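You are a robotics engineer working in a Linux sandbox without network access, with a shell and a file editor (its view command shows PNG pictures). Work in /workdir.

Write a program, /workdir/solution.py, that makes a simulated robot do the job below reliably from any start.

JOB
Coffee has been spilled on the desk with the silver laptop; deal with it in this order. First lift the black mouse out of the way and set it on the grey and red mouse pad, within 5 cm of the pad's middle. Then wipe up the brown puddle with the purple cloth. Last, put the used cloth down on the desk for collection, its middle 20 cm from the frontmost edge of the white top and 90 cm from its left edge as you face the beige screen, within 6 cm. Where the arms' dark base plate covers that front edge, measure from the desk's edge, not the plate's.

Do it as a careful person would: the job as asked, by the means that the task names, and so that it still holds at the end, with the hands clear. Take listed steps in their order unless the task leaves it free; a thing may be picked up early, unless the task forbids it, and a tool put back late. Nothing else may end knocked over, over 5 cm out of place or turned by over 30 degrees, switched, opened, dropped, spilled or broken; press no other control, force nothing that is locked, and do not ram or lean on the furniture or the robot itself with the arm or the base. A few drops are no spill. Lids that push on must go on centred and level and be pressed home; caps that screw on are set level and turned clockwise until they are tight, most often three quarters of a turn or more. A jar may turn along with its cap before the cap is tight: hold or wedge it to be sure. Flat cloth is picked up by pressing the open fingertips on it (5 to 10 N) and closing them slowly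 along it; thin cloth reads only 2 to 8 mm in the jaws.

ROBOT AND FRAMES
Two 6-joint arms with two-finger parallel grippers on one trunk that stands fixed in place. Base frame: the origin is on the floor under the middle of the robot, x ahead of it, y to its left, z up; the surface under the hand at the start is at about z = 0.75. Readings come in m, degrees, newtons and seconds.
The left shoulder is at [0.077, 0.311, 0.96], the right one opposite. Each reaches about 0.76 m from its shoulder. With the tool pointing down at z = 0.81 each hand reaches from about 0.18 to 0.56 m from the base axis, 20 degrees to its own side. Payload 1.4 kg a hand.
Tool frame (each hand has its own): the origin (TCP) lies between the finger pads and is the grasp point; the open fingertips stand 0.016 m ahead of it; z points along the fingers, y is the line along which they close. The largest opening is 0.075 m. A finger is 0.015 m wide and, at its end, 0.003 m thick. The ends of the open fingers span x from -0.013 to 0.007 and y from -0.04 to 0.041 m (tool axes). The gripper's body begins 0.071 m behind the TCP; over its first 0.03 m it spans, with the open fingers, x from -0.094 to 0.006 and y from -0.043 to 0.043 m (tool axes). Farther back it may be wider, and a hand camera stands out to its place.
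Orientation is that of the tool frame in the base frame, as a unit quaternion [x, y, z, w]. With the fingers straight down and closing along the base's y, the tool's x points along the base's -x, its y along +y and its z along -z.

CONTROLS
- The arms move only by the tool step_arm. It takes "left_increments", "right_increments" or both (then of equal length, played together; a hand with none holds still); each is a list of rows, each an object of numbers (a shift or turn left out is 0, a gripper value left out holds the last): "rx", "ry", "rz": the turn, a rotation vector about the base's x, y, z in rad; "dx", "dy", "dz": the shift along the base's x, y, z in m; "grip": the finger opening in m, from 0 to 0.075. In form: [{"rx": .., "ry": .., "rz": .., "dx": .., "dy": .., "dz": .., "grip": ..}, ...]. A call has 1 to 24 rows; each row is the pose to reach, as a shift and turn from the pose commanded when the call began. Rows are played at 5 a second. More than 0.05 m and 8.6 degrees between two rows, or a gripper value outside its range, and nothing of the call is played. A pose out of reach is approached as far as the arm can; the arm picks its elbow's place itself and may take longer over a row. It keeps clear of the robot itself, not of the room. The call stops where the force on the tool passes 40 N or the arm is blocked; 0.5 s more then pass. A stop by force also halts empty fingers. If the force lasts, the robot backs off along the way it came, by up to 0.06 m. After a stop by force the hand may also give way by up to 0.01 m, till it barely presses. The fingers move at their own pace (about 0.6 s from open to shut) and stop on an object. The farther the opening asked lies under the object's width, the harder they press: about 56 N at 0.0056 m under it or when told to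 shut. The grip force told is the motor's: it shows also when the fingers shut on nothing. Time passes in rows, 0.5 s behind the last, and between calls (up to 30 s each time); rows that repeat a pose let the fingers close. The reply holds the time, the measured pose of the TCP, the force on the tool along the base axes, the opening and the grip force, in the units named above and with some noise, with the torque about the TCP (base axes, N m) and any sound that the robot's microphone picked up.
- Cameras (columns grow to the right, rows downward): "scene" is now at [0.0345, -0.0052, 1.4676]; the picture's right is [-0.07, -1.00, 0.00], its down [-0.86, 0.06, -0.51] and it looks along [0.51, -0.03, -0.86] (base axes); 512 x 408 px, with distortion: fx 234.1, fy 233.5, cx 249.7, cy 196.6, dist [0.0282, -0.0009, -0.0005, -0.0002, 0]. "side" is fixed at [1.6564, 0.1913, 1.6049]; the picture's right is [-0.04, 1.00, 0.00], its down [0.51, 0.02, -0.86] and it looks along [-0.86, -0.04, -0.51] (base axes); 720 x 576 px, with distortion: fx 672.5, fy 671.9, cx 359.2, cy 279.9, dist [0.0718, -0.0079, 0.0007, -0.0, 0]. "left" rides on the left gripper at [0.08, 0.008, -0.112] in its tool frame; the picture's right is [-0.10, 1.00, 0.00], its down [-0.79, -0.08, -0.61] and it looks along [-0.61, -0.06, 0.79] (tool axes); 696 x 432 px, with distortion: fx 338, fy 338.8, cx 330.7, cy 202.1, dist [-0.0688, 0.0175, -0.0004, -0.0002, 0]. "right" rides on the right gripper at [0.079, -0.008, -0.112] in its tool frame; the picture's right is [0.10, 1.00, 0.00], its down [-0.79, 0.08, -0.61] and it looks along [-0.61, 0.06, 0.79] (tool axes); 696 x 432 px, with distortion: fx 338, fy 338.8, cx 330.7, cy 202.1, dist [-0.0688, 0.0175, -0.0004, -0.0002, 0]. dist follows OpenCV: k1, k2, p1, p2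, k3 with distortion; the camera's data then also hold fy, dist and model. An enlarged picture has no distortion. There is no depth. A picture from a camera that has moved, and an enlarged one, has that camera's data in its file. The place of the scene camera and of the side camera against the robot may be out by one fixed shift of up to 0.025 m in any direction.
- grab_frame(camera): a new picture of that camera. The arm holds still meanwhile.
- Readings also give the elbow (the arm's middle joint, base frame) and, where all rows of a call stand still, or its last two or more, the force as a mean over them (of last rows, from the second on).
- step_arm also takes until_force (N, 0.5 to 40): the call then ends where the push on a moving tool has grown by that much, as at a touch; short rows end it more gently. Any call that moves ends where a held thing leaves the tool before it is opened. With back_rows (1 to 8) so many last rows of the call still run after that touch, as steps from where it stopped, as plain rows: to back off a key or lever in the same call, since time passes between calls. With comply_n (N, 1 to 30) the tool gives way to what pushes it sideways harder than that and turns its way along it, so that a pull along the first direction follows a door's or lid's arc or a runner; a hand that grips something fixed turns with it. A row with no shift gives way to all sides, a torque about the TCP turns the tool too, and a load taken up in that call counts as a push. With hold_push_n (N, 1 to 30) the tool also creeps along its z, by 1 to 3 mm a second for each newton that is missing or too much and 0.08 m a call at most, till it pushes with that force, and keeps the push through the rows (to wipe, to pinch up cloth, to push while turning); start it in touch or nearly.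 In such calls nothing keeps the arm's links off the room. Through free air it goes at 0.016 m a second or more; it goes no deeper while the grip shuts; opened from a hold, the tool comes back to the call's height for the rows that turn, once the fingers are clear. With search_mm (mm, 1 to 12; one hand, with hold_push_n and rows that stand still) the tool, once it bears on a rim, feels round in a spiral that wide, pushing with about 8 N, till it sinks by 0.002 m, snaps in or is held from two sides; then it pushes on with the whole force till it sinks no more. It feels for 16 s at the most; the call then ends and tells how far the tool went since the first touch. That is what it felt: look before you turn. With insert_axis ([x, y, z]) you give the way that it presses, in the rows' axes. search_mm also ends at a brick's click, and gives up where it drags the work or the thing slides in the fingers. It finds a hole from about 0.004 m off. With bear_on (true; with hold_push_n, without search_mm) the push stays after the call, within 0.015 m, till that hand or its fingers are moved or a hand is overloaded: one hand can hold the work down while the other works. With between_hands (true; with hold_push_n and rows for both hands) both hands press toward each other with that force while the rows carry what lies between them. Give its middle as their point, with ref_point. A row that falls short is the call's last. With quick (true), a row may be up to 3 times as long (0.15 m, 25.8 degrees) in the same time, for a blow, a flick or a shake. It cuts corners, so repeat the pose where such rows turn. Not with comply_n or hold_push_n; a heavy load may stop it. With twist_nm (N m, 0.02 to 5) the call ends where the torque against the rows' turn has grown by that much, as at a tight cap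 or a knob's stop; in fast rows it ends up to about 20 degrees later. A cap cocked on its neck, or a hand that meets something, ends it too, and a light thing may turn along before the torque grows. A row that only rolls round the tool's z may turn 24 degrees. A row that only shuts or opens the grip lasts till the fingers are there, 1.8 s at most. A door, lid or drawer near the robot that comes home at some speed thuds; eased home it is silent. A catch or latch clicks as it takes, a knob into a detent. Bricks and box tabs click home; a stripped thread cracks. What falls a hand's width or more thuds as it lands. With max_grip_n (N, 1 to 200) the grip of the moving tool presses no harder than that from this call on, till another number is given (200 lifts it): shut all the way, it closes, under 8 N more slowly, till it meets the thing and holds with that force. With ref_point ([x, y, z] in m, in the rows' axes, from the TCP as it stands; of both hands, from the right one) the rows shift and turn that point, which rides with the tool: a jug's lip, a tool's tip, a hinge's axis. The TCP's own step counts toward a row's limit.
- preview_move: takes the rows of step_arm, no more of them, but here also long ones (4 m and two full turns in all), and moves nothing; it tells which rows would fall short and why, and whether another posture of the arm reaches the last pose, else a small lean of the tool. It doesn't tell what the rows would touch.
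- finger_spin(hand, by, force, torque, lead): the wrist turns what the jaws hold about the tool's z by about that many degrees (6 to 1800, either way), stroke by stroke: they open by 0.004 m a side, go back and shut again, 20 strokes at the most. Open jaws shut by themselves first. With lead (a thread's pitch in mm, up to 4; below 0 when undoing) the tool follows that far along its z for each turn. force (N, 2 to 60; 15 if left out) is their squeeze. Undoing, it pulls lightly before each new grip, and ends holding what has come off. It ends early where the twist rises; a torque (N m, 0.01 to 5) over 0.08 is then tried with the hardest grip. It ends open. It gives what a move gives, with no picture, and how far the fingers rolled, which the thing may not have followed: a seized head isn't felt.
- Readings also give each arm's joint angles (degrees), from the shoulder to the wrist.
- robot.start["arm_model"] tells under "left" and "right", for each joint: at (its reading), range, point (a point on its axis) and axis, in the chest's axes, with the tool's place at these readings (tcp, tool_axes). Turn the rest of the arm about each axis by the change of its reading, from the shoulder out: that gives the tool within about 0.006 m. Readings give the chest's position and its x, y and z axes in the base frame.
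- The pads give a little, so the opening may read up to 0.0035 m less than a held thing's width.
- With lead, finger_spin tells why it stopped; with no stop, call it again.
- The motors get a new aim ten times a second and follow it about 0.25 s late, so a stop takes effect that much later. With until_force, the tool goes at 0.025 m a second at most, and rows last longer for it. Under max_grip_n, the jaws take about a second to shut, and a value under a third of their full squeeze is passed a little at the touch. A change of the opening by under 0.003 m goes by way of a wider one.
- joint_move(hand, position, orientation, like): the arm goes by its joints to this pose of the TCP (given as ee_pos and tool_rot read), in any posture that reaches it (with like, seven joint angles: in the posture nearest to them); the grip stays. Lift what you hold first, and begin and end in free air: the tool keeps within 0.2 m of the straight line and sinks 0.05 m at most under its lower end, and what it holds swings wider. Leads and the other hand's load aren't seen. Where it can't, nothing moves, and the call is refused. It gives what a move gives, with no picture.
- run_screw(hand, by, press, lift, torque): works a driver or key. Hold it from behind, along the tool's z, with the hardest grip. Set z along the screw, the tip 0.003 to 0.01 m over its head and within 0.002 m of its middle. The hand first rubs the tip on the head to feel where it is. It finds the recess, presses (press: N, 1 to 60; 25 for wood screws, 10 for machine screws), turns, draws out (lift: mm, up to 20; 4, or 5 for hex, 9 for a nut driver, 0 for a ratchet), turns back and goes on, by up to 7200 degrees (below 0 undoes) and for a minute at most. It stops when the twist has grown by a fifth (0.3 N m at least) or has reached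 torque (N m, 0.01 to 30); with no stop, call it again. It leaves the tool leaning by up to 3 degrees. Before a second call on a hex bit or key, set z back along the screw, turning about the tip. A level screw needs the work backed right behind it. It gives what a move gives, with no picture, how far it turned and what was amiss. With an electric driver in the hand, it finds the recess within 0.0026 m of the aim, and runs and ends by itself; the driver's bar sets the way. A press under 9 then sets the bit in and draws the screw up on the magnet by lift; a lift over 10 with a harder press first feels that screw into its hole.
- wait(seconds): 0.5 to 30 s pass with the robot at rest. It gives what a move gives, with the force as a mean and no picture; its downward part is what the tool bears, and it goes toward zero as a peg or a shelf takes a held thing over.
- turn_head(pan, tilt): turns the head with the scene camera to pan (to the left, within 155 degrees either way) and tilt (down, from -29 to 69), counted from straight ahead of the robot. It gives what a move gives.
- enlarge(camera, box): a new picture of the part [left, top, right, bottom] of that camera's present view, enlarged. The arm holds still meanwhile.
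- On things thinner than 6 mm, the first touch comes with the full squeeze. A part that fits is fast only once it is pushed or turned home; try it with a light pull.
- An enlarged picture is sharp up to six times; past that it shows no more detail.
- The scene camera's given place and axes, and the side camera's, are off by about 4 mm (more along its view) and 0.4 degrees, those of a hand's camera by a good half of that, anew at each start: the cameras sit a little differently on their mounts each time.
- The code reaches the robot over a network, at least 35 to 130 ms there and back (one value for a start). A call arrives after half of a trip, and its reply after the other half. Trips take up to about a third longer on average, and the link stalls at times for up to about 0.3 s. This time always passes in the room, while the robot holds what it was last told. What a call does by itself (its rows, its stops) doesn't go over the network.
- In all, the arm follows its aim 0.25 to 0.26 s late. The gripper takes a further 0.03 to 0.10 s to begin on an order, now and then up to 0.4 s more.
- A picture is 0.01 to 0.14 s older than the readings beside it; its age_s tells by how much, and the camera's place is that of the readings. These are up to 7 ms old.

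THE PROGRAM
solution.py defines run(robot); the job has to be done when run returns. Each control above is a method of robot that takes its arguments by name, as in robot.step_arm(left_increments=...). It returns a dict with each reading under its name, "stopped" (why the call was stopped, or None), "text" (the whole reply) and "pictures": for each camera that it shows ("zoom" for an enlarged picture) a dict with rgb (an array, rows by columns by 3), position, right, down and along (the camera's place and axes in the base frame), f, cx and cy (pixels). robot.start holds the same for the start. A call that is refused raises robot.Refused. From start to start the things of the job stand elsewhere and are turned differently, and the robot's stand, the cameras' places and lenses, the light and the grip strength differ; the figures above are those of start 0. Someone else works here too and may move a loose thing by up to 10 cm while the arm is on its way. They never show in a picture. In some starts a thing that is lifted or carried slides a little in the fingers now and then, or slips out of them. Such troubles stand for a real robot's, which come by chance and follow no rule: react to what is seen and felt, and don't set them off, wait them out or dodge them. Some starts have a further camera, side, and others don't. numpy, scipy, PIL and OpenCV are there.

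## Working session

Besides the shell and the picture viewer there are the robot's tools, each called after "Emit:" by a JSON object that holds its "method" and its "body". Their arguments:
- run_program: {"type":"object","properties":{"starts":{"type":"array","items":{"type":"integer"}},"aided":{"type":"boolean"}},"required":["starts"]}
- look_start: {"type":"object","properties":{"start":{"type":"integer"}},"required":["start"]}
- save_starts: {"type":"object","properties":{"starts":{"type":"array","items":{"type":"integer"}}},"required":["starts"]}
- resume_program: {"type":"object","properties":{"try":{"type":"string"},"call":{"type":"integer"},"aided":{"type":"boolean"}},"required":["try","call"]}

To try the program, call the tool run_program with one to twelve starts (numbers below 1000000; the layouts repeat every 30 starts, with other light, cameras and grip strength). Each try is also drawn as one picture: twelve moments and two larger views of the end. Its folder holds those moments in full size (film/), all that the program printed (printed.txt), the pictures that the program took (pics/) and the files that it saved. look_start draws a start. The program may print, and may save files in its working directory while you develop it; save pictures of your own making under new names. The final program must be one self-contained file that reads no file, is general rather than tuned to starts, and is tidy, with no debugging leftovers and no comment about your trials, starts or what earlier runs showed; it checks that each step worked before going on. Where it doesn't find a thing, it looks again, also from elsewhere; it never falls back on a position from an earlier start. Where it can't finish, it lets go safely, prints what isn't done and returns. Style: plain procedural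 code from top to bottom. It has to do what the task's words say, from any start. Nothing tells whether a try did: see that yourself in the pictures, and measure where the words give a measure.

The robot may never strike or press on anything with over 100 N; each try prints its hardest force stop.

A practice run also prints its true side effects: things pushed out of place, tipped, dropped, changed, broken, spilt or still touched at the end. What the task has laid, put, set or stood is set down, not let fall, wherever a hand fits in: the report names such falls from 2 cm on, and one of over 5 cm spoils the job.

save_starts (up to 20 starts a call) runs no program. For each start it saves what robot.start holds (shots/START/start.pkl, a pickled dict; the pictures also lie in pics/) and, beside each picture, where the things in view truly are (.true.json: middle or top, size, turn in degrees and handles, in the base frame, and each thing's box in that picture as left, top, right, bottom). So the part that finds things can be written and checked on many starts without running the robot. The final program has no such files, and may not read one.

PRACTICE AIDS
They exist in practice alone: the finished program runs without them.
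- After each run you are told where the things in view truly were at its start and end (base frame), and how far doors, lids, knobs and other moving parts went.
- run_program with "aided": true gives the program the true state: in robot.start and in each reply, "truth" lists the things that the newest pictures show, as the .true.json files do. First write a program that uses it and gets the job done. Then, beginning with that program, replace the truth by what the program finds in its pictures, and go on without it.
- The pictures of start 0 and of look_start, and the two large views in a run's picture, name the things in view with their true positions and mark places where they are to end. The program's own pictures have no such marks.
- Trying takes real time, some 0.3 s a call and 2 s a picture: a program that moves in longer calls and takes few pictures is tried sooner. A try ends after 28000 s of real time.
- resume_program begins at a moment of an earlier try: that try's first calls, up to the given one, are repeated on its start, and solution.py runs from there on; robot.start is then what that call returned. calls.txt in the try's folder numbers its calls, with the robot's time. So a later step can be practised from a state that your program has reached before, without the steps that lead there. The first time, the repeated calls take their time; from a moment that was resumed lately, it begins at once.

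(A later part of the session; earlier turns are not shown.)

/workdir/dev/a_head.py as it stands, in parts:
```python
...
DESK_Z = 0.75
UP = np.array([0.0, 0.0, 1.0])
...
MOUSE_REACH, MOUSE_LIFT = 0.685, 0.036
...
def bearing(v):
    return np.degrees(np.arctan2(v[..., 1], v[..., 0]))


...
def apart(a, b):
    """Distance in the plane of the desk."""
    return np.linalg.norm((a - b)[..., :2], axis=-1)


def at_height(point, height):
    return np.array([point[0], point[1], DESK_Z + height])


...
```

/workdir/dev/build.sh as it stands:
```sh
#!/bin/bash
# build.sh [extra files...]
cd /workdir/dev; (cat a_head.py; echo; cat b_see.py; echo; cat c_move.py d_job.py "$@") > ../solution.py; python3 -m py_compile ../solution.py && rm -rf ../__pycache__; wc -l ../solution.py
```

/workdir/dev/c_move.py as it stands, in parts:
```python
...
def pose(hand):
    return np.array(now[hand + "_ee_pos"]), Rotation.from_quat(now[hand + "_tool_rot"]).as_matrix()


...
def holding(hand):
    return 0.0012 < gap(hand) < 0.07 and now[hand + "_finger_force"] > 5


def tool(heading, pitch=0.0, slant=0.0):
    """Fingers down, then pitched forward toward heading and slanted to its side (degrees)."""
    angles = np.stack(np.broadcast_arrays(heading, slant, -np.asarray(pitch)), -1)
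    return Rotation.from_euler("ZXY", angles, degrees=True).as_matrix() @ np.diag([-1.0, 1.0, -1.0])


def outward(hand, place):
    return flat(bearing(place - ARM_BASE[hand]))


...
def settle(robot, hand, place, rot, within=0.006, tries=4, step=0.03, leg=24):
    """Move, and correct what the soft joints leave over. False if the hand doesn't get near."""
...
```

```bash
cd /workdir; cat dev/b_see.py
```

```text
# ---------------------------------------------------------------- finding things in pictures

def find_head_error(pic):
    """The head camera's error, from the outline of the robot's own base plate."""
    colours, places, shown = top_view(pic, (0.04, 0), (0.18, 0.49), 0.002, PLATE_Z)
    grey = colours.mean(2)
    blue = colours[..., 2] / grey
    core = (np.abs(places[..., 0] - 0.07) < 0.05) & (np.abs(places[..., 1]) < 0.2)
    alike = (blue > np.median(blue[core]) - 0.11) & (grey < 1.7 * np.median(grey[core]))
    found = blobs(opened(alike & shown, 2), 20000)
    if not found:
        return None
    pixels = project(pic, places[rim(ndimage.binary_fill_holes(found[0])) & shrunk(shown, 4)][::3])

    def off_outline(error):
        x, y, _ = on_plane(corrected(pic, error), pixels, PLATE_Z).T
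        return np.max([PLATE_BACK - x, x - PLATE_FRONT, np.abs(y) - PLATE_SIDE], 0)

    def misfit(error, scale):
        return np.r_[0.5 * bounded(off_outline(error) / scale), error[:3] / 0.015, error[3:] / 0.005]

    error = np.zeros(6)
    for scale in (0.02, 0.008, 0.003, 0.0015):
        error = least_squares(misfit, error, x_scale=0.01, args=(scale,)).x
    fits = np.mean(np.abs(off_outline(error)) < 0.002) > 0.45
    return error if fits and np.linalg.norm(error[:3]) < 0.045 else None


def behind_robot(pic, places):
    """Which places the base plate and the arms hide in this picture."""
    rays = places - pic["position"]
    rays /= np.linalg.norm(rays, axis=-1, keepdims=True)
    x, y, _ = np.moveaxis(pic["position"] + rays * (PLATE_Z - pic["position"][2]) / rays[..., 2:], -1, 0)
    hidden = (x < PLATE_FRONT + 0.008) & (np.abs(y) < PLATE_SIDE + 0.008)
    for ball in pic["arms"] - pic["position"]:
        hidden |= rays @ ball > np.sqrt(max(ball @ ball - 0.06**2, 0))
    return hidden


def straight_edges(points, normals, cell):
    """The longest straight runs among edge points whose light side lies away from the robot."""
    edges = []
    for _ in range(4):
        runs = []
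        for angle in np.arange(-80, 80, 0.5):
            facing, offsets = np.abs(wrap(normals - angle)) < 15, points @ flat(angle)
            counts, bins = np.histogram(offsets[facing], np.arange(-0.3, 0.6, cell))
            middle = bins[np.convolve(counts, [1, 1, 1], "same").argmax()] + cell / 2
            runs.append(facing & (np.abs(offsets - middle) < 2 * cell))
        longest = max(runs, key=np.sum)
        if longest.sum() * cell > 0.12:
            edges.append(points[longest])
        points, normals = points[~longest], normals[~longest]
    return edges


def find_desk(pic):
    """The bearing into the desk and the collection spot, from its frontmost edge and its left one."""
    cell = 0.003
    colours, places, shown = top_view(pic, (0.5, 0.4), (0.8, 0.9), cell)
    clear = shrunk(shown & ~behind_robot(pic, places), 2)
    grey = colours.mean(2)
    ahead = clear & (apart(places, np.array([0.45, 0.15, 0])) < 0.35)
    if ahead.sum() < 500:
        return None
    white = np.percentile(grey[ahead], 80)
    top = opened(grey > 0.55 * white, 2)
    border = rim(top) & clear & grown(opened((grey < 0.42 * white) & clear, 4), 4)
    lighter = bearing(np.stack(np.gradient(cv2.GaussianBlur(grey, (0, 0), 2)), -1))

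    for edge in straight_edges(places[border], lighter[border], cell):
        angle = wrap(long_axis(edge) + 90, 180)
        inward, leftward = flat(angle), flat(angle + 90)
        front = np.mean(edge @ inward) - cell / 2
        depth = places @ inward - front

        # The left edge starts at right angles where the front edge ends.
        at_end = np.abs(places @ leftward - np.percentile(edge @ leftward, 98)) < 0.05
        side = border & at_end & (np.abs(depth - 0.05) < 0.035) & (np.abs(wrap(lighter - angle + 90)) < 25)
        if side.sum() * cell < 0.025:
            continue
        left = np.median(places[side] @ leftward) + cell / 2

        # The frontmost edge has the white top behind it, and none in front.
        beside = clear & (np.abs(left - places @ leftward - FROM_LEFT / 2) < FROM_LEFT / 2)
        behind, before = (top[beside & (np.abs(depth - middle) < 0.06)] for middle in (0.08, -0.08))
        if behind.sum() > 0.8 * behind.size and before.sum() < 0.03 * before.size:
            spot = at_height((front + FROM_FRONT) * inward + (left - FROM_LEFT) * leftward, 0)
            return dict(axis=angle, spot=spot, standing=find_standing_things(pic))
    return None


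def desk_view(pic, middle=(0.55, 0.0), half=(0.42, 0.66)):
    """A top view in 2 mm cells, each colour as a share of the bare desk's; NaN where it isn't seen."""
    colours, places, shown = top_view(pic, middle, half, 0.002)
    shown = shrunk(shown, 2) & ~behind_robot(pic, places)
    x, y = (places[..., 0] - middle[0]) / half[0], (places[..., 1] - middle[1]) / half[1]
    terms = np.stack([np.ones_like(x), x, y, x * x, x * y, y * y], -1)
    some_terms, some = terms[shown][::17], colours[shown][::17]
    inner = colours[shown & (x * x + y * y < 0.6)]
    white = np.percentile(inner, 70, axis=0) if len(inner) else np.ones(3)
    for tolerance in (0.25, 0.15, 0.08):
        bare = (np.abs(some / white - 1) < tolerance).all(1)
        weights = np.linalg.lstsq(some_terms[bare], some[bare], rcond=None)[0]
        white = np.maximum(some_terms @ weights, 1)
    shares = colours / np.maximum(terms @ weights, 1)
    shares[~shown] = np.nan
    return shares, places


def bare(shares):
    return (np.abs(shares - 1) < 0.25).all(-1) & (np.ptp(shares, axis=-1) < 0.08)


def purple(shares):
    red, green, blue = np.moveaxis(shares, -1, 0)
    return (blue > 1.5 * green) & (red > 1.25 * green) & (blue > 0.2)


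def brown(shares):
    red, green, blue = np.moveaxis(shares, -1, 0)
    return (red > 1.35 * green) & (green > 1.35 * blue) & (green < 0.6) & (red > 0.25)


def reddish(shares):
    red, green, blue = np.moveaxis(shares, -1, 0)
    return (red > 1.4 * green) & (np.abs(np.log(green / blue)) < 0.25) & (red > 0.4)


def find_cloth(pic):
    """The cloth's middle, and the cells of the desk view that it covers."""
    shares, places = desk_view(pic)
    found = blobs(opened(shrunk(grown(purple(shares), 2), 2), 3), 1200)
    if not found:
        return None
    points = on_plane(pic, project(pic, places[found[0]]), DESK_Z + 0.012)
    return dict(middle=at_height(points.mean(0), 0), cells=found[0])


def cloth_still_there(pic, cloth):
    shares, _ = desk_view(pic)
    before = cloth["cells"] & ~np.isnan(shares[..., 0])
    return opened(before ^ purple(shares), 4).sum() <= 0.15 * before.sum()


def find_puddle(pic):
    """The places covered by coffee: a brown patch with mostly bare desk around it."""
    shares, places = desk_view(pic)
    for patch in blobs(ndimage.binary_fill_holes(shrunk(grown(opened(brown(shares), 1), 5), 5)), 250, 9000):
        around = shares[grown(patch, 8) & ~grown(patch, 4)]
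        coffee = np.median(shares[patch & brown(shares)], axis=0)
        if np.mean((np.abs(around - 1) < 0.2).all(1)) > 0.5 and coffee[0] < 0.85:
            return places[patch]
    return None


def find_smears(pic, puddle):
    """The places near the puddle that are still browner than the desk; None if it is hidden."""
    middle = puddle.mean(0)
    shares, places = desk_view(pic, middle, (0.16, 0.16))
    desk = shrunk((shares[..., 0] > 0.72) | grown(brown(shares), 3), 7) & ~grown(reddish(shares), 7)
    size = apart(puddle, middle).max()
    if desk[apart(places, middle) < size].mean() < 0.7:
        return None
    tint = cv2.GaussianBlur(np.nan_to_num(np.log(shares[..., 0] / shares[..., 2])), (0, 0), 2)
    return places[opened(desk & (tint > 0.02), 2) & (apart(places, middle) < size + 0.06)]


def find_pad(pic):
    """The pad's middle and the bearing of its long side: a grey rectangle with red on it."""
    shares, places = desk_view(pic)
    red = reddish(shares)
    grey = opened((shares[..., 1] < 0.72) & ~grown(opened(purple(shares), 2), 4), 10)
    found = [part for part in blobs(grey, 4000, 30000) if red[part].sum() > 200]
    if not found:
        return None
    pad = max(found, key=lambda part: red[part].sum())
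    points = places[rim(pad) & grown(shares[..., 1] > 0.72, 2)]
    if len(points) < 200:
        return None
    middle = places[pad].mean(0)

    def off_outline(guess):
        d = points - at_height(guess, 0)
        return np.max(np.abs([d @ flat(guess[2]), d @ flat(guess[2] + 90)]).T - PAD_HALF, 1)

    fits = []
    for angle in range(0, 180, 30):
        guess = np.r_[middle[:2], angle]
        for scale in (0.02, 0.003):
            fit = least_squares(lambda g: bounded(off_outline(g) / scale), guess, x_scale=[0.01, 0.01, 5])
            guess = fit.x
        fits.append(fit)
    best = min(fits, key=lambda fit: fit.cost).x
    if np.sum(np.abs(off_outline(best)) < 0.005) < 200:
        return None
    return dict(middle=at_height(best, 0), axis=best[2])


def find_standing_things(pic):
    """The places of brightly coloured things other than the pad and the cloth."""
    shares, places = desk_view(pic, (0.55, 0.2), (0.42, 0.8))
    coloured = (shares.max(2) > 2 * shares.min(2)) & (shares.max(2) > 0.75)
    return places[opened(coloured & ~purple(shares) & ~reddish(shares), 6)][::20]


def find_handover_spot(pic, spot):
    """The roomiest bare place that both arms reach, away from the collection spot."""
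    shares, places = desk_view(pic)
    room = ndimage.distance_transform_edt(np.pad(shrunk(grown(bare(shares), 2), 2), 1))[1:-1, 1:-1]
    usable = (apart(places, spot) > 0.12) & (places[..., 0] > PLATE_FRONT + 0.14)
    for base in ARM_BASE.values():
        usable &= apart(places, base) < CLOTH_REACH - 0.03
    return places[usable][room[usable].argmax()] if room[usable].max() > 45 else None


def mouse_points(middle, axis):
    """Points of the mouse's shell and foot, with its nose at the bearing axis."""
    along, half, wall, dome = MOUSE_SECTIONS.T[..., None]
    arc = np.radians(np.arange(0, 181, 15))
    shell = np.stack(np.broadcast_arrays(along, half * np.cos(arc), wall + (dome - wall) * np.sin(arc)), -1)
    foot = np.stack(np.broadcast_arrays(0.95 * along, half * [-0.95, 0.95], 0.001), -1)
    return middle + np.concatenate([shell, foot], 1).reshape(-1, 3) @ np.stack([flat(axis), flat(axis + 90), UP])


def outline(pic, points):
    """Evenly spread points on the outline of a convex thing, and its outward normals in the picture."""
    pixels = project(pic, points)
    order = cv2.convexHull(pixels.astype(np.float32), returnPoints=False)[:, 0]
    order = np.r_[order, order[0]]
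    way = np.r_[0, np.cumsum(np.linalg.norm(np.diff(pixels[order], axis=0), axis=1))]
    steps = np.linspace(0, way[-1], 72, endpoint=False)
    weights = np.stack([np.interp(steps, way, order == i) for i in range(len(points))], 1)
    ring = weights @ pixels
    normals = (np.roll(ring, -1, 0) - np.roll(ring, 1, 0))[:, ::-1] * [1, -1]
    return weights, normals / np.linalg.norm(normals, axis=1, keepdims=True)


def fit_dark_shape(pic, shape, guess, spread, search):
    """Fit the outline of the points shape(values) to dark-to-light edges.

    spread is how far the values may be from the guess; search is how far the outline may be
    from its guessed place, as a share of its size. Gives the values and the share of the
    outline that lies on an edge.
    """
    grey = np.sqrt(cv2.GaussianBlur(pic["rgb"].astype(np.float32).mean(2), (0, 0), 1.0))

    def sample(pixels):
        return ndimage.map_coordinates(grey, [pixels[..., 1], pixels[..., 0]], order=1, mode="nearest")

    values = np.array(guess, float)
    weights, normals = outline(pic, shape(values))
    ring = project(pic, weights @ shape(values))
    size = np.sqrt(cv2.contourArea(ring.astype(np.float32)))
    steps = np.arange(-search, search + 0.01, 0.025) * size
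    shifts = np.stack(np.meshgrid(steps, steps), -1).reshape(-1, 1, 2)
    inner, outer = (sample(ring + shifts + side * 0.05 * size * normals) for side in (-1, 1))
    shift = shifts[np.clip(outer / (inner + 1) - 1, -0.3, 0.6).mean(1).argmax()]

    for span in (0.14, 0.09, 0.05, 0.035):
        weights, normals = outline(pic, shape(values))
        ring = project(pic, weights @ shape(values)) + shift
        steps = np.arange(-span * size - 1, span * size + 1, 0.5)
        probes = ring[:, None] + steps[:, None] * normals[:, None]
        rise = sample(probes + normals[:, None]) - sample(probes - normals[:, None])
        edges = probes[np.arange(len(ring)), rise.argmax(1)]
        sharp = (rise.max(1) > 0.35) & in_picture(pic, edges, 3)

        def off_edges(v):
            return ((project(pic, weights @ shape(v)) - edges) * normals).sum(1)[sharp] / size

        def misfit(v):
            return np.r_[bounded(off_edges(v) / (0.3 * span)), (v - guess) / spread]

        values, shift = least_squares(misfit, values, x_scale=spread, max_nfev=12).x, 0
    return values, np.sum(np.abs(off_edges(values)) < 0.012 + 0.4 / size) / len(ring)


def find_mouse_roughly(pic):
    """Middles and long axes of the dark patches that have a mouse's size, likeliest first."""
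    shares, places = desk_view(pic)
    found = []
    for level in (0.2, 0.27, 0.34, 0.42, 0.5):
        for patch in blobs(opened(ndimage.binary_fill_holes(opened(shares.max(2) < level, 2)), 8), 1000, 3300):
            points = on_plane(pic, project(pic, places[patch]), DESK_Z + 0.015)
            width, length = 4 * np.sqrt(np.linalg.eigvalsh(np.cov(points[:, :2].T)))
            odd = abs(width - 0.072) + abs(length - 0.121)
            if odd < 0.04 and not np.isnan(shares[grown(patch, 3)]).any():
                found.append((odd, at_height(points.mean(0), 0), long_axis(points)))
    distinct = []
    for _, middle, axis in sorted(found, key=lambda item: item[0]):
        if all(apart(middle, other["middle"]) > 0.04 for other in distinct):
            distinct.append(dict(middle=middle, axis=axis))
    return distinct


def find_mouse(pic, rough):
    """The middle of the mouse's foot and the bearing of its nose, from its outline."""
    def shape(v):
        return mouse_points(at_height(v, 0), v[2])

    fits = [fit_dark_shape(pic, shape, np.r_[rough["middle"][:2], rough["axis"] + flip],
                           np.array([0.02, 0.02, 30]), 0.1) for flip in (0, 180)]
    values, share = max(fits, key=lambda fit: fit[1])
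    return dict(middle=at_height(values, 0), axis=wrap(values[2]), share=share) if share > 0.5 else None


def find_hand_tilt(pic, tcp, rot, desk):
    """How the hand is truly turned against its readings, from the room's level and upright edges."""
    grey = (255 * (pic["rgb"].mean(2) / 255)**0.6).astype(np.uint8)
    gripper = cv2.convexHull(project(pic, tcp + GRIPPER_OUTLINE @ rot.T).astype(np.float32))
    found = cv2.createLineSegmentDetector().detect(grey)[0]
    edges = np.array([ends for ends in ([] if found is None else found.reshape(-1, 2, 2))
                      if np.linalg.norm(ends[0] - ends[1]) > 22
                      and cv2.pointPolygonTest(gripper, ends.mean(0).tolist(), True) < -8])
    if len(edges) < 4:
        return np.zeros(3)
    weights = np.sqrt(np.linalg.norm(edges[:, 0] - edges[:, 1], axis=1) / 40)
    planes = np.cross(rays_through(pic, edges[:, 0]), rays_through(pic, edges[:, 1]))
    planes /= np.linalg.norm(planes, axis=1, keepdims=True)
    room = np.stack([flat(desk["axis"]), flat(desk["axis"] + 90), UP])

    def misfit(tilt, scale):
        askew = np.abs(room @ Rotation.from_rotvec(tilt).as_matrix() @ planes.T).min(-2)
        return np.concatenate([weights * bounded(askew / scale), tilt / 0.04], -1)

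    tilts = np.radians(np.stack(np.meshgrid(*[np.arange(-8, 9)] * 3), -1).reshape(-1, 3))
    guess = tilts[(misfit(tilts, 0.012)**2).sum(1).argmin()]
    return least_squares(misfit, guess, x_scale=0.01, args=(0.008,)).x


def find_hand_shift(pic, tcp, tilt, mouse):
    """How the hand is truly shifted against the mouse; None if the mouse isn't where it was."""
    def shape(v):
        shell = mouse_points(mouse["middle"], mouse["axis"] + v[3])
        return tcp + (shell - tcp - v[:3]) @ Rotation.from_rotvec(tilt).as_matrix()

    values, share = fit_dark_shape(pic, shape, np.zeros(4), np.array([0.01, 0.01, 0.006, 2]), 0.4)
    return values[:3] if share > 0.4 and np.linalg.norm(values[:3]) < 0.025 and abs(values[3]) < 7 else None
```

```bash
cd /workdir; cat dev/c_move.py
```

```text
# ---------------------------------------------------------------- moving the arms

def pose(hand):
    return np.array(now[hand + "_ee_pos"]), Rotation.from_quat(now[hand + "_tool_rot"]).as_matrix()


def gap(hand):
    return now[hand + "_finger_gap"]


def holding(hand):
    return 0.0012 < gap(hand) < 0.07 and now[hand + "_finger_force"] > 5


def tool(heading, pitch=0.0, slant=0.0):
    """Fingers down, then pitched forward toward heading and slanted to its side (degrees)."""
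    angles = np.stack(np.broadcast_arrays(heading, slant, -np.asarray(pitch)), -1)
    return Rotation.from_euler("ZXY", angles, degrees=True).as_matrix() @ np.diag([-1.0, 1.0, -1.0])


def outward(hand, place):
    return flat(bearing(place - ARM_BASE[hand]))


def leaning(hand, place):
    """The tool pointing away from the arm's base, pitched enough to reach the desk at place."""
    pitch = np.interp(apart(place, ARM_BASE[hand]), [0.52, 0.58, 0.65], [20, 33, 45])
    return tool(bearing(place - ARM_BASE[hand]), pitch)


def strain(hand, place, rot):
    """How far a pose lies beyond the arm's reach (below 0: within it), and the wrist's roll there."""
    wrist = place + rot @ WRIST - ARM_BASE[hand]
    out = flat(bearing(wrist))
    pitch = np.arctan2((rot[..., 2] * out).sum(-1), -rot[..., 2, 2])
    ahead = (wrist * out).sum(-1) - 0.02 - 0.074 * np.sin(pitch)
    above = wrist[..., 2] + 0.074 * np.cos(pitch) - SHOULDER_Z
    inward = -np.cos(pitch)[..., None] * out - np.sin(pitch)[..., None] * UP
    roll = np.arctan2((rot[..., 1] * inward).sum(-1), (rot[..., 0] * inward).sum(-1))
    return ahead - np.sqrt(STRETCH**2 - above**2), np.degrees(roll)


def reachable(hand, place, rot):
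    """The place, drawn in toward the arm's base as far as is needed to reach it."""
    return place - max(strain(hand, place, rot)[0] - 0.003, 0) * outward(hand, place + rot @ WRIST)


def better_hand(thing, goal, limit):
    """The hand that reaches the thing and gets it nearest to the goal."""
    def cost(hand):
        to_thing, to_goal = apart(thing, ARM_BASE[hand]), apart(goal, ARM_BASE[hand])
        return 0.01 * to_thing + 4 * max(to_thing - limit, 0) + max(to_goal - limit - 0.03, 0)

    return min(ARM_BASE, key=cost)


def lean_and_heading(rot):
    """An orientation as its lean from straight down (a rotation vector) and its heading."""
    axis = np.cross(-UP, rot[:, 2])
    lean = axis / max(np.linalg.norm(axis), 1e-9) * np.arccos(np.clip(-rot[2, 2], -1, 1))
    upright = Rotation.from_rotvec(-lean).as_matrix() @ rot
    return np.r_[lean, bearing(-upright[:, 0])]


def row(shift, turn=(0, 0, 0)):
    return dict(zip(("dx", "dy", "dz", "rx", "ry", "rz"), map(float, np.r_[shift, turn])))


def play(robot, hand, rows, **options):
    """Play rows with one hand. False if the call was stopped."""
    now.update(robot.step_arm(**{hand + "_increments": rows}, **options))
    return not now["stopped"]


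def set_grip(robot, hand, openings, force=200):
    play(robot, hand, [{"grip": float(opening)} for opening in openings], max_grip_n=force)


def move(robot, hand, place, rot, step=0.03, leg=24):
    """Go straight to a pose, aiming anew from the measured pose after each leg of rows."""
    for _ in range(12):
        start, start_rot = pose(hand)
        a, b = lean_and_heading(start_rot), lean_and_heading(rot)
        turn = np.degrees(np.linalg.norm((b - a)[:3])) + abs(b[3] - a[3])
        count = int(max(np.linalg.norm(place - start), turn / 200) / step) + 1
        rows = []
        for part in np.arange(1, min(count, leg) + 1) / count:
            between = a + part * (b - a)
            next_rot = Rotation.from_rotvec(between[:3]).as_matrix() @ tool(between[3])
            point = reachable(hand, start + part * (place - start), next_rot)
            rows.append(row(point - start, Rotation.from_matrix(next_rot @ start_rot.T).as_rotvec()))
        if not play(robot, hand, rows):
            return False
        if count <= leg:
            return True
    return False


def settle(robot, hand, place, rot, within=0.006, tries=4, step=0.03, leg=24):
    """Move, and correct what the soft joints leave over. False if the hand doesn't get near."""
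    for _ in range(tries):
        if not move(robot, hand, place, rot, step, leg):
            return False
        miss = pose(hand)[0] - reachable(hand, place, rot)
        if abs(miss @ rot[:, 1]) < within and np.linalg.norm(miss) < within + 0.002:
            break
    return np.linalg.norm(miss) < within + 0.012


def touch_down(robot, hand, place, rot, most):
    """Sink at place in small steps until the hand, or what it holds, rests."""
    for _ in range(int(most / 0.006)):
        height = pose(hand)[0][2]
        if not move(robot, hand, np.r_[place[:2], height - 0.006], rot) or pose(hand)[0][2] > height - 0.002:
            break


def press(robot, hand, force):
    """Bear down with about this force, by the spring of the joints. Gives the shift commanded."""
    place, rot = pose(hand)
    depth = force / 170 * (apart(place, ARM_BASE[hand]) / 0.6)**2
    shift = -depth * (UP + 0.45 * rot[:, 2] * [1, 1, 0])
    play(robot, hand, [row(shift * part) for part in (0.25, 0.5, 0.75, 1)])
    return shift


def ease_off(robot, hand, shift):
    return play(robot, hand, [row((0.02 * UP - shift) * part) for part in (0.25, 0.5, 0.75, 1)])


def park(robot, hand, swing=28):
    """Lift the empty hand clear and take it, open, to its own side of the desk."""
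    heading = swing if hand == "left" else -swing
    home = ARM_BASE[hand] + 0.22 * flat(heading) + 1.0 * UP
    place, rot = pose(hand)
    if place[2] < DESK_Z + 0.12:
        settle(robot, hand, at_height(place, 0.14), rot, within=0.03, step=0.02)
    if np.linalg.norm(place - home) > 0.03:
        settle(robot, hand, home, tool(heading), within=0.02, step=0.033)
    if gap(hand) < OPEN - 0.002:
        set_grip(robot, hand, [OPEN])


def let_go(robot, hand):
    """Set down whatever the hand still holds, right where it is, and park."""
    if holding(hand):
        place, rot = pose(hand)
        move(robot, hand, at_height(place, min(0.05, place[2] - DESK_Z - 0.025)), rot, step=0.012)
        touch_down(robot, hand, place, rot, 0.06)
        set_grip(robot, hand, [OPEN])
    park(robot, hand)


# ---------------------------------------------------------------- looking

def arm_points():
    """Points along both arms, from base to fingers."""
    points = []
    for hand, base in ARM_BASE.items():
        tcp, rot = pose(hand)
        elbow, wrist = np.array(now[hand + "_elbow"]), tcp + rot @ WRIST
        chain = [base + PLATE_Z * UP, base + SHOULDER_Z * UP, elbow, 0.7 * elbow + 0.3 * wrist + 0.08 * UP,
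                 wrist - 0.074 * rot[:, 2], wrist, tcp - 0.03 * rot[:, 2], tcp + rot @ HAND_CAMERA]
        points += [np.linspace(a, b, 2 + int(np.linalg.norm(b - a) / 0.05)) for a, b in zip(chain, chain[1:])]
    return np.concatenate(points)


def aim_head(robot, pan=0, tilt=66):
    """Turn the head, unless it looks that way already, and keep its whole view."""
    if now.get("aim") != (pan, tilt):
        now.update(robot.turn_head(pan=pan, tilt=tilt))
        now.update(aim=(pan, tilt), view=robot.grab_frame(camera="scene")["pictures"]["scene"])


def look(robot, middle=None, half=0.62):
    """A head picture: the whole view, or an enlarged one of the desk around middle."""
    if middle is None:
        pic = robot.grab_frame(camera="scene")["pictures"]["scene"]
    else:
        view = corrected(now["view"], head_error)
        size = np.array(view["rgb"].shape[1::-1])
        span = half * view["f"] / ((middle - view["position"]) @ view["along"])
        span = np.minimum([span, 0.8 * span], size / 2)
        centre = np.clip(project(view, middle), span, size - span)
        box = np.r_[centre - span, centre + span].astype(int).tolist()
        pic = robot.enlarge(camera="scene", box=box)["pictures"]["zoom"]
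    return dict(corrected(pic, head_error), arms=arm_points())


def search(robot, find):
    """What find makes of the desk with the arms aside; failing that, from other views."""
    for pan, tilt, swing in ((0, 66, 28), (25, 58, 50), (-25, 58, 50)):
        for hand in ARM_BASE:
            park(robot, hand, swing)
        aim_head(robot, pan, tilt)
        found = find(look(robot, at_height(0.55 * flat(pan), 0)))
        if found is not None:
            break
    else:
        park(robot, "left", -25)
        found = find(dict(robot.grab_frame(camera="left")["pictures"]["left"], arms=np.zeros((0, 3))))
        park(robot, "left")
    aim_head(robot)
    return found


def calibrate_head(robot):
    for tilt in (66, 69, 62):
        aim_head(robot, 0, tilt)
        error = find_head_error(now["view"])
        if error is not None:
            head_error[:] = error
            break


def survey_desk(robot):
    """Find the desk's edges. Where the left arm hides their corner, it leans toward the pad."""
    desk = find_desk(look(robot))
    pad = search(robot, find_pad) if desk is None else None
    if pad is not None:
        out = outward("left", pad["middle"])
        move(robot, "left", at_height(ARM_BASE["left"] + 0.5 * out, 0.17), tool(bearing(out), 20))
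        for pan in (55, 35, 75):
            aim_head(robot, pan, 55)
            desk = find_desk(look(robot))
            if desk is not None:
                break
    return desk


def see_mouse_and_pad(robot, pic):
    pad = find_pad(pic)
    mice = [find_mouse(look(robot, rough["middle"], 0.15), rough) for rough in find_mouse_roughly(pic)[:3]]
    mice = [mouse for mouse in mice if mouse is not None]
    return (max(mice, key=lambda mouse: mouse["share"]), pad) if mice and pad is not None else None
```

```bash
cd /workdir; cat dev/d_job.py; cat dev/trace.py dev/only_mouse.py
```

```text
# ---------------------------------------------------------------- the mouse

def plan_grasp(hand, mouse, goal, standing):
    """The most level grasp across the mouse's flanks that the arm reaches here and at the goal."""
    flip, pitch, slant, along = (grid.ravel() for grid in np.meshgrid(
        [0, 180], np.arange(10, 46, 5.0), np.arange(-8, 9, 2.0), [-0.026, -0.018, -0.009, 0.0]))
    heading = wrap(mouse["axis"] + flip)
    height = 0.018 + 0.036 * np.abs(np.sin(np.radians(slant)))
    rot = tool(heading, pitch, slant)
    place = mouse["middle"] + along[:, None] * flat(heading) + height[:, None] * UP
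    beyond, roll = strain(hand, place, rot)
    usable = (beyond < 0) & (np.abs(roll) < 105) & ((place + rot @ HAND_CAMERA)[:, 0] > PLATE_FRONT + 0.05)
    for point in standing:
        usable &= apart(place - 0.28 * rot[..., 2], point) > 0.1
    if not usable.any():
        return None

    out = outward(hand, goal)
    short = strain(hand, goal + along[:, None] * out + 0.02 * UP, tool(bearing(out), pitch))[0].clip(0)
    cost = np.abs(slant) + 0.1 * pitch + 150 * np.abs(along + 0.005) + 800 * short + 200 * (beyond + 0.012).clip(0)
    best = np.where(usable, cost, np.inf).argmin()
    return dict(place=place[best], rot=rot[best], pitch=pitch[best], along=along[best])


def turn_mouse(robot, hand, mouse):
    """Nudge the mouse's near end with shut fingers, so that it points more toward the arm."""
    out = bearing(mouse["middle"] - ARM_BASE[hand])
    askew = wrap(mouse["axis"] - out, 180)
    across = flat(out + np.copysign(90, askew))
    touch = at_height(mouse["middle"] - 0.031 * flat(out + askew) - 0.033 * across, 0.021)
    rot = leaning(hand, touch)
    if abs(askew) < 12 or strain(hand, touch, rot)[0] > 0.012:
        return False
    start = touch - 0.022 * across
    set_grip(robot, hand, [0])
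    if settle(robot, hand, start + 0.06 * UP, rot) and settle(robot, hand, start, rot, 0.003, step=0.015):
        settle(robot, hand, touch, rot, 0.003, step=0.008)
        end = touch + 0.038 * flat(out + np.copysign(125, askew))
        settle(robot, hand, end, rot, step=0.006)
        settle(robot, hand, end - 0.02 * across, rot, step=0.01)
    return True


def pick_mouse(robot, hand, mouse, grasp, desk):
    """Close in under the hand camera's eye, rest the fingertips on the desk and grip."""
    place, rot = grasp["place"], grasp["rot"]
    aside = 0.058 * np.cos(np.radians(grasp["pitch"])) - 0.02
    for offset in ([aside, 0, -0.11], [aside / 2, 0, -0.055]):
        if not settle(robot, hand, place + grasp["rot"] @ offset, rot, 0.004):
            return False
        pic = robot.grab_frame(camera=hand)["pictures"][hand]
        tilt = find_hand_tilt(pic, *pose(hand), desk)
        shift = find_hand_shift(pic, pose(hand)[0], tilt, mouse)
        if shift is None:
            return False
        place, rot = grasp["place"] - shift, Rotation.from_rotvec(-tilt).as_matrix() @ grasp["rot"]
    for back in (0.04, 0.02, 0.006):
        if not settle(robot, hand, place - back * grasp["rot"][:, 2], rot, 0.0015, 8, step=0.008):
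            return False
    touch_down(robot, hand, place, rot, 0.025)
    set_grip(robot, hand, [0, 0], force=30)
    return holding(hand) and gap(hand) > 0.052


def carry_mouse(robot, hand, grasp, goal):
    """Carry the mouse low to the goal, and lower it until it rests there."""
    start, rot = pose(hand)
    if settle(robot, hand, start + MOUSE_LIFT * UP, rot, 0.004, step=0.012):
        out = outward(hand, goal)
        place, rot = at_height(goal + grasp["along"] * out, start[2] - DESK_Z), tool(bearing(out), grasp["pitch"])
        if settle(robot, hand, place + MOUSE_LIFT * UP, rot, step=0.02, leg=5) and holding(hand):
            settle(robot, hand, place + 0.012 * UP, rot, 0.003, 3, step=0.008)


def set_mouse_on_pad(robot, desk):
    for tries_left in range(10, -1, -1):
        found = search(robot, lambda pic: see_mouse_and_pad(robot, pic))
        if found is None:
            return False
        mouse, pad = found
        miss = apart(mouse["middle"], pad["middle"])
        if miss < 0.036 or not tries_left:
            return miss < 0.045
        hand = better_hand(mouse["middle"], pad["middle"], MOUSE_REACH)
        grasp = plan_grasp(hand, mouse, pad["middle"], desk["standing"])
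        if grasp is None:
            if not turn_mouse(robot, hand, mouse):
                return miss < 0.045
            continue
        if pick_mouse(robot, hand, mouse, grasp, desk):
            carry_mouse(robot, hand, grasp, pad["middle"])
        if holding(hand):
            touch_down(robot, hand, *pose(hand), 0.06)
            set_grip(robot, hand, [OPEN, OPEN])


# ---------------------------------------------------------------- the cloth

def pick_cloth(robot, hand, cloth):
    """Press the open fingertips on the cloth's middle, close them slowly and lift."""
    out = outward(hand, cloth["middle"])
    beyond = apart(cloth["middle"], ARM_BASE[hand]) - CLOTH_REACH
    place = cloth["middle"] - max(beyond, 0.015) * out
    rot = leaning(hand, place)
    if not (move(robot, hand, at_height(place - 0.02 * out, 0.12), rot)
            and settle(robot, hand, at_height(place, 0.06), rot, step=0.02)
            and cloth_still_there(look(robot, place, 0.4), cloth)):
        return False
    touch_down(robot, hand, place, rot, 0.05)
    pressed = press(robot, hand, 5.5)
    set_grip(robot, hand, np.linspace(0.07, 0, 8))
    if gap(hand) < 0.008:
        set_grip(robot, hand, [OPEN])
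        pressed += press(robot, hand, 3)
        set_grip(robot, hand, np.linspace(0.07, 0, 8))
    ease_off(robot, hand, pressed)
    settle(robot, hand, at_height(place - 0.03 * out, CLOTH_LIFT), rot, 0.012, step=0.02)
    return holding(hand)


def carry_cloth(robot, hand, place):
    settle(robot, hand, at_height(place, CLOTH_LIFT), leaning(hand, place), 0.02, step=0.025)
    return holding(hand)


def lay_cloth(robot, hand, place):
    """Lower the cloth until it lies on the desk, then open slowly."""
    rot = leaning(hand, place)
    if carry_cloth(robot, hand, place):
        settle(robot, hand, at_height(place, 0.055), rot, 0.008, 2, step=0.015)
        touch_down(robot, hand, place, rot, 0.025)
        set_grip(robot, hand, [0.03, 0.05, OPEN])


def rub(robot, hand, wet, pad):
    """Press the cloth on the wet places and rub in circles, a little away from the pad."""
    middle = wet.mean(0)
    out = outward(hand, middle)
    middle += 0.015 * flat(bearing(middle - pad["middle"])) - 0.015 * out
    middle -= max(apart(middle, ARM_BASE[hand]) - CLOTH_REACH, 0) * out
    rot = leaning(hand, middle + 0.02 * out)
    if not carry_cloth(robot, hand, middle):
        return False
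    settle(robot, hand, at_height(middle, 0.055), rot, 0.01, 2, step=0.02)
    touch_down(robot, hand, middle, rot, 0.04)
    pressed = press(robot, hand, 6)
    circles = [min(0.05, 0.017 * k, 0.017 * (24 - k)) * flat(36 * k) for k in range(1, 25)]
    play(robot, hand, [row(shift) for shift in circles])
    ease_off(robot, hand, pressed)
    return holding(hand) and carry_cloth(robot, hand, middle)


def wipe_up_coffee(robot, puddle, spot):
    """Rub until no coffee shows, and once more to dry the desk. Gives the hand used, or None."""
    wet = puddle
    for _ in range(7):
        pad, cloth = search(robot, find_pad), search(robot, find_cloth)
        if pad is None or cloth is None:
            return None
        hand = better_hand(cloth["middle"], puddle.mean(0), CLOTH_REACH)
        if apart(puddle.mean(0), ARM_BASE[hand]) > CLOTH_REACH + 0.03:
            between = search(robot, lambda pic: find_handover_spot(pic, spot))
            if between is None:
                return None
            if pick_cloth(robot, hand, cloth):
                lay_cloth(robot, hand, between)
            continue
        aside = puddle.mean(0) - 0.24 * outward(hand, puddle.mean(0))
        if not (pick_cloth(robot, hand, cloth) and carry_cloth(robot, hand, aside)):
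            continue
        for _ in range(7):
            if not (rub(robot, hand, wet if len(wet) else puddle, pad) and carry_cloth(robot, hand, aside)):
                break
            smears = find_smears(look(robot, puddle.mean(0), 0.2), puddle)
            if smears is not None and len(smears) + len(wet) == 0:
                return hand
            wet = puddle if smears is None else smears
        else:
            lay_cloth(robot, hand, spot)
            return None
    return None


def put_cloth_down(robot, spot):
    """See where the cloth lies, and take it up again until that is the collection spot."""
    for tries_left in range(5, -1, -1):
        cloth = search(robot, find_cloth)
        if cloth is None:
            return False
        miss = apart(cloth["middle"], spot)
        if miss < 0.035 or not tries_left:
            return miss < 0.05
        hand = better_hand(cloth["middle"], spot, CLOTH_REACH)
        if pick_cloth(robot, hand, cloth):
            lay_cloth(robot, hand, spot)


# ---------------------------------------------------------------- the job

def do_job(robot):
    """The three steps in their order. Gives what is not done, or None."""
    for hand in ARM_BASE:
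        park(robot, hand)
    calibrate_head(robot)
    desk = survey_desk(robot)
    if desk is None:
        return "all three steps, as the desk's edges were not found"
    spot = desk["spot"]

    if not set_mouse_on_pad(robot, desk):
        return "the mouse is not on the middle of its pad, so the coffee is not wiped up nor the cloth put down"

    puddle = search(robot, find_puddle)
    if puddle is None:
        return "the puddle was not found, so the coffee is not wiped up nor the cloth put down"
    hand = wipe_up_coffee(robot, puddle, spot)
    if hand is None:
        return "the coffee is not all wiped up, and the cloth may not be at the collection spot"

    lay_cloth(robot, hand, spot)
    if not put_cloth_down(robot, spot):
        return "the cloth is not at the collection spot"
    if not set_mouse_on_pad(robot, desk):
        return "the mouse is no longer on the middle of its pad"
    return None


def run(robot):
    now.clear()
    now.update(robot.start)
    head_error[:] = 0
    try:
        undone = do_job(robot)
    except robot.Refused as refusal:
        undone = f"the job was broken off, as the robot refused a move: {refusal}"
    for hand in ARM_BASE:
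        let_go(robot, hand)
    print(f"Not done: {undone}." if undone else "Done: mouse on the pad, coffee wiped up, cloth put down.")


# ---- DEV TRACE
import functools as _ft, time as _tm
np.set_printoptions(precision=4,suppress=True,linewidth=220)
def _log(*a):
    with open('log.txt','a') as f: print(*a,file=f)
def _short(v):
    if isinstance(v,dict): return {k:_short(x) for k,x in v.items() if k not in('cells','rot')} if 'rgb' not in v else 'pic'
    if isinstance(v,np.ndarray): return v.round(4).tolist() if v.size<=6 else ('rot' if v.shape==(3,3) else f'{len(v)}pts@{v.mean(0).round(3).tolist() if len(v) else None}')
    if isinstance(v,(list,tuple)): return [_short(x) for x in v]
    if isinstance(v,(float,np.floating)): return round(float(v),4)
    if isinstance(v,(str,int,bool,np.bool_,type(None))): return v
    return '.'
def _wrap(n,pre=False):
    f=globals()[n]
    def g(*a,**k):
        if pre: _log('>>',n,_short(a[1:]))
        t=_tm.process_time();r=f(*a,**k);_log('<<' if pre else '  =',n,_short(r),f'{_tm.process_time()-t:.1f}s');return r
    globals()[n]=g
for _n in [n for n in globals() if n.startswith('find_')]+['fit_dark_shape','cloth_still_there','plan_grasp']: _wrap(_n)
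for _n in 'turn_mouse pick_mouse carry_mouse pick_cloth lay_cloth rub touch_down press'.split(): _wrap(_n,True)
_aim=[None]
_move=move
def move(robot,hand,place,rot,*a,**k):
    _aim[0]=(place,rot);r=_move(robot,hand,place,rot,*a,**k);_aim[0]=None;return r
_play=play
def play(robot,hand,rows,**o):
    r=_play(robot,hand,rows,**o);p,R=pose(hand)
    extra=[l for l in now['text'].split('\n') if not any(l.startswith(k) for k in('time_s','left_','right_','chest','head','left joints','right joints'))]
    e='' if _aim[0] is None else f"e={((p-_aim[0][0])*1000).round(1)} lat={(p-_aim[0][0])@_aim[0][1][:,1]*1000:.1f} er={np.degrees(Rotation.from_matrix(R@_aim[0][1].T).magnitude()):.1f}"
    _log(f"    {now['time_s']} {hand[0]} n={len(rows)} p={p.round(3)} {e} tilt={np.degrees(np.arccos(-R[2,2])):.0f} F={now[hand+'_force']} gap={gap(hand)} gf={now[hand+'_finger_force']}",now['stopped'] or '',extra or '')
    return r
import json as _js
_play2=play
def play(robot,hand,rows,**o):
    r=_play2(robot,hand,rows,**o)
    with open('arm.jsonl','a') as f: print(_js.dumps(dict(h=hand,n=len(rows),last=rows[-1],odd=bool(now['stopped'] or 'out of reach' in now['text']),p=now[hand+'_ee_pos'],r=now[hand+'_tool_rot'],q=now[hand+'_joint angles'],F=now[hand+'_force'],M=now[hand+'_moment'],gap=gap(hand),p0=robot.start[hand+'_ee_pos'],r0=robot.start[hand+'_tool_rot'],F0=robot.start[hand+'_force'])),file=f)
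    return r
def wipe_up_coffee(robot, puddle, spot): return None
```

```bash
cd /workdir/dev; python3 - <<'E'
import re
s=open('d_job.py').read()
s=s.replace('''pitch=pitch[best], along=along[best])''','''pitch=pitch[best], along=along[best], nose_in=flip[best] > 0)''')
s=s.replace('''    start, rot = pose(hand)
    if settle(robot, hand, start + MOUSE_LIFT * UP, rot, 0.004, step=0.012):
        out = outward(hand, goal)
        place, rot = at_height(goal + grasp["along"] * out, start[2] - DESK_Z), tool(bearing(out), grasp["pitch"])
        if settle(robot, hand, place + MOUSE_LIFT * UP, rot, step=0.02, leg=5) and holding(hand):
            settle(robot, hand, place + 0.012 * UP, rot, 0.003, 3, step=0.008)
''','''    start, rot = pose(hand)
    if not settle(robot, hand, start + MOUSE_LIFT * UP, rot, 0.004, step=0.012):
        return
    out = outward(hand, goal)
    place, rot = at_height(goal + grasp["along"] * out, start[2] - DESK_Z), tool(bearing(out), grasp["pitch"])

    # The last stretch goes tail first, so that the mouse doesn't come down on its own cable.
    for back in (0.11, 0) if grasp["nose_in"] and apart(start, place) > 0.08 else (0,):
        if not (settle(robot, hand, place - back * out + MOUSE_LIFT * UP, rot, step=0.02, leg=5) and holding(hand)):
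            return
    settle(robot, hand, place + 0.012 * UP, rot, 0.003, 3, step=0.008)
''')
s=s.replace("if miss < 0.035 or not","if miss < 0.03 or not")
open('d_job.py','w').write(s)
E
./build.sh trace.py
```

```text
1012 ../solution.py
```

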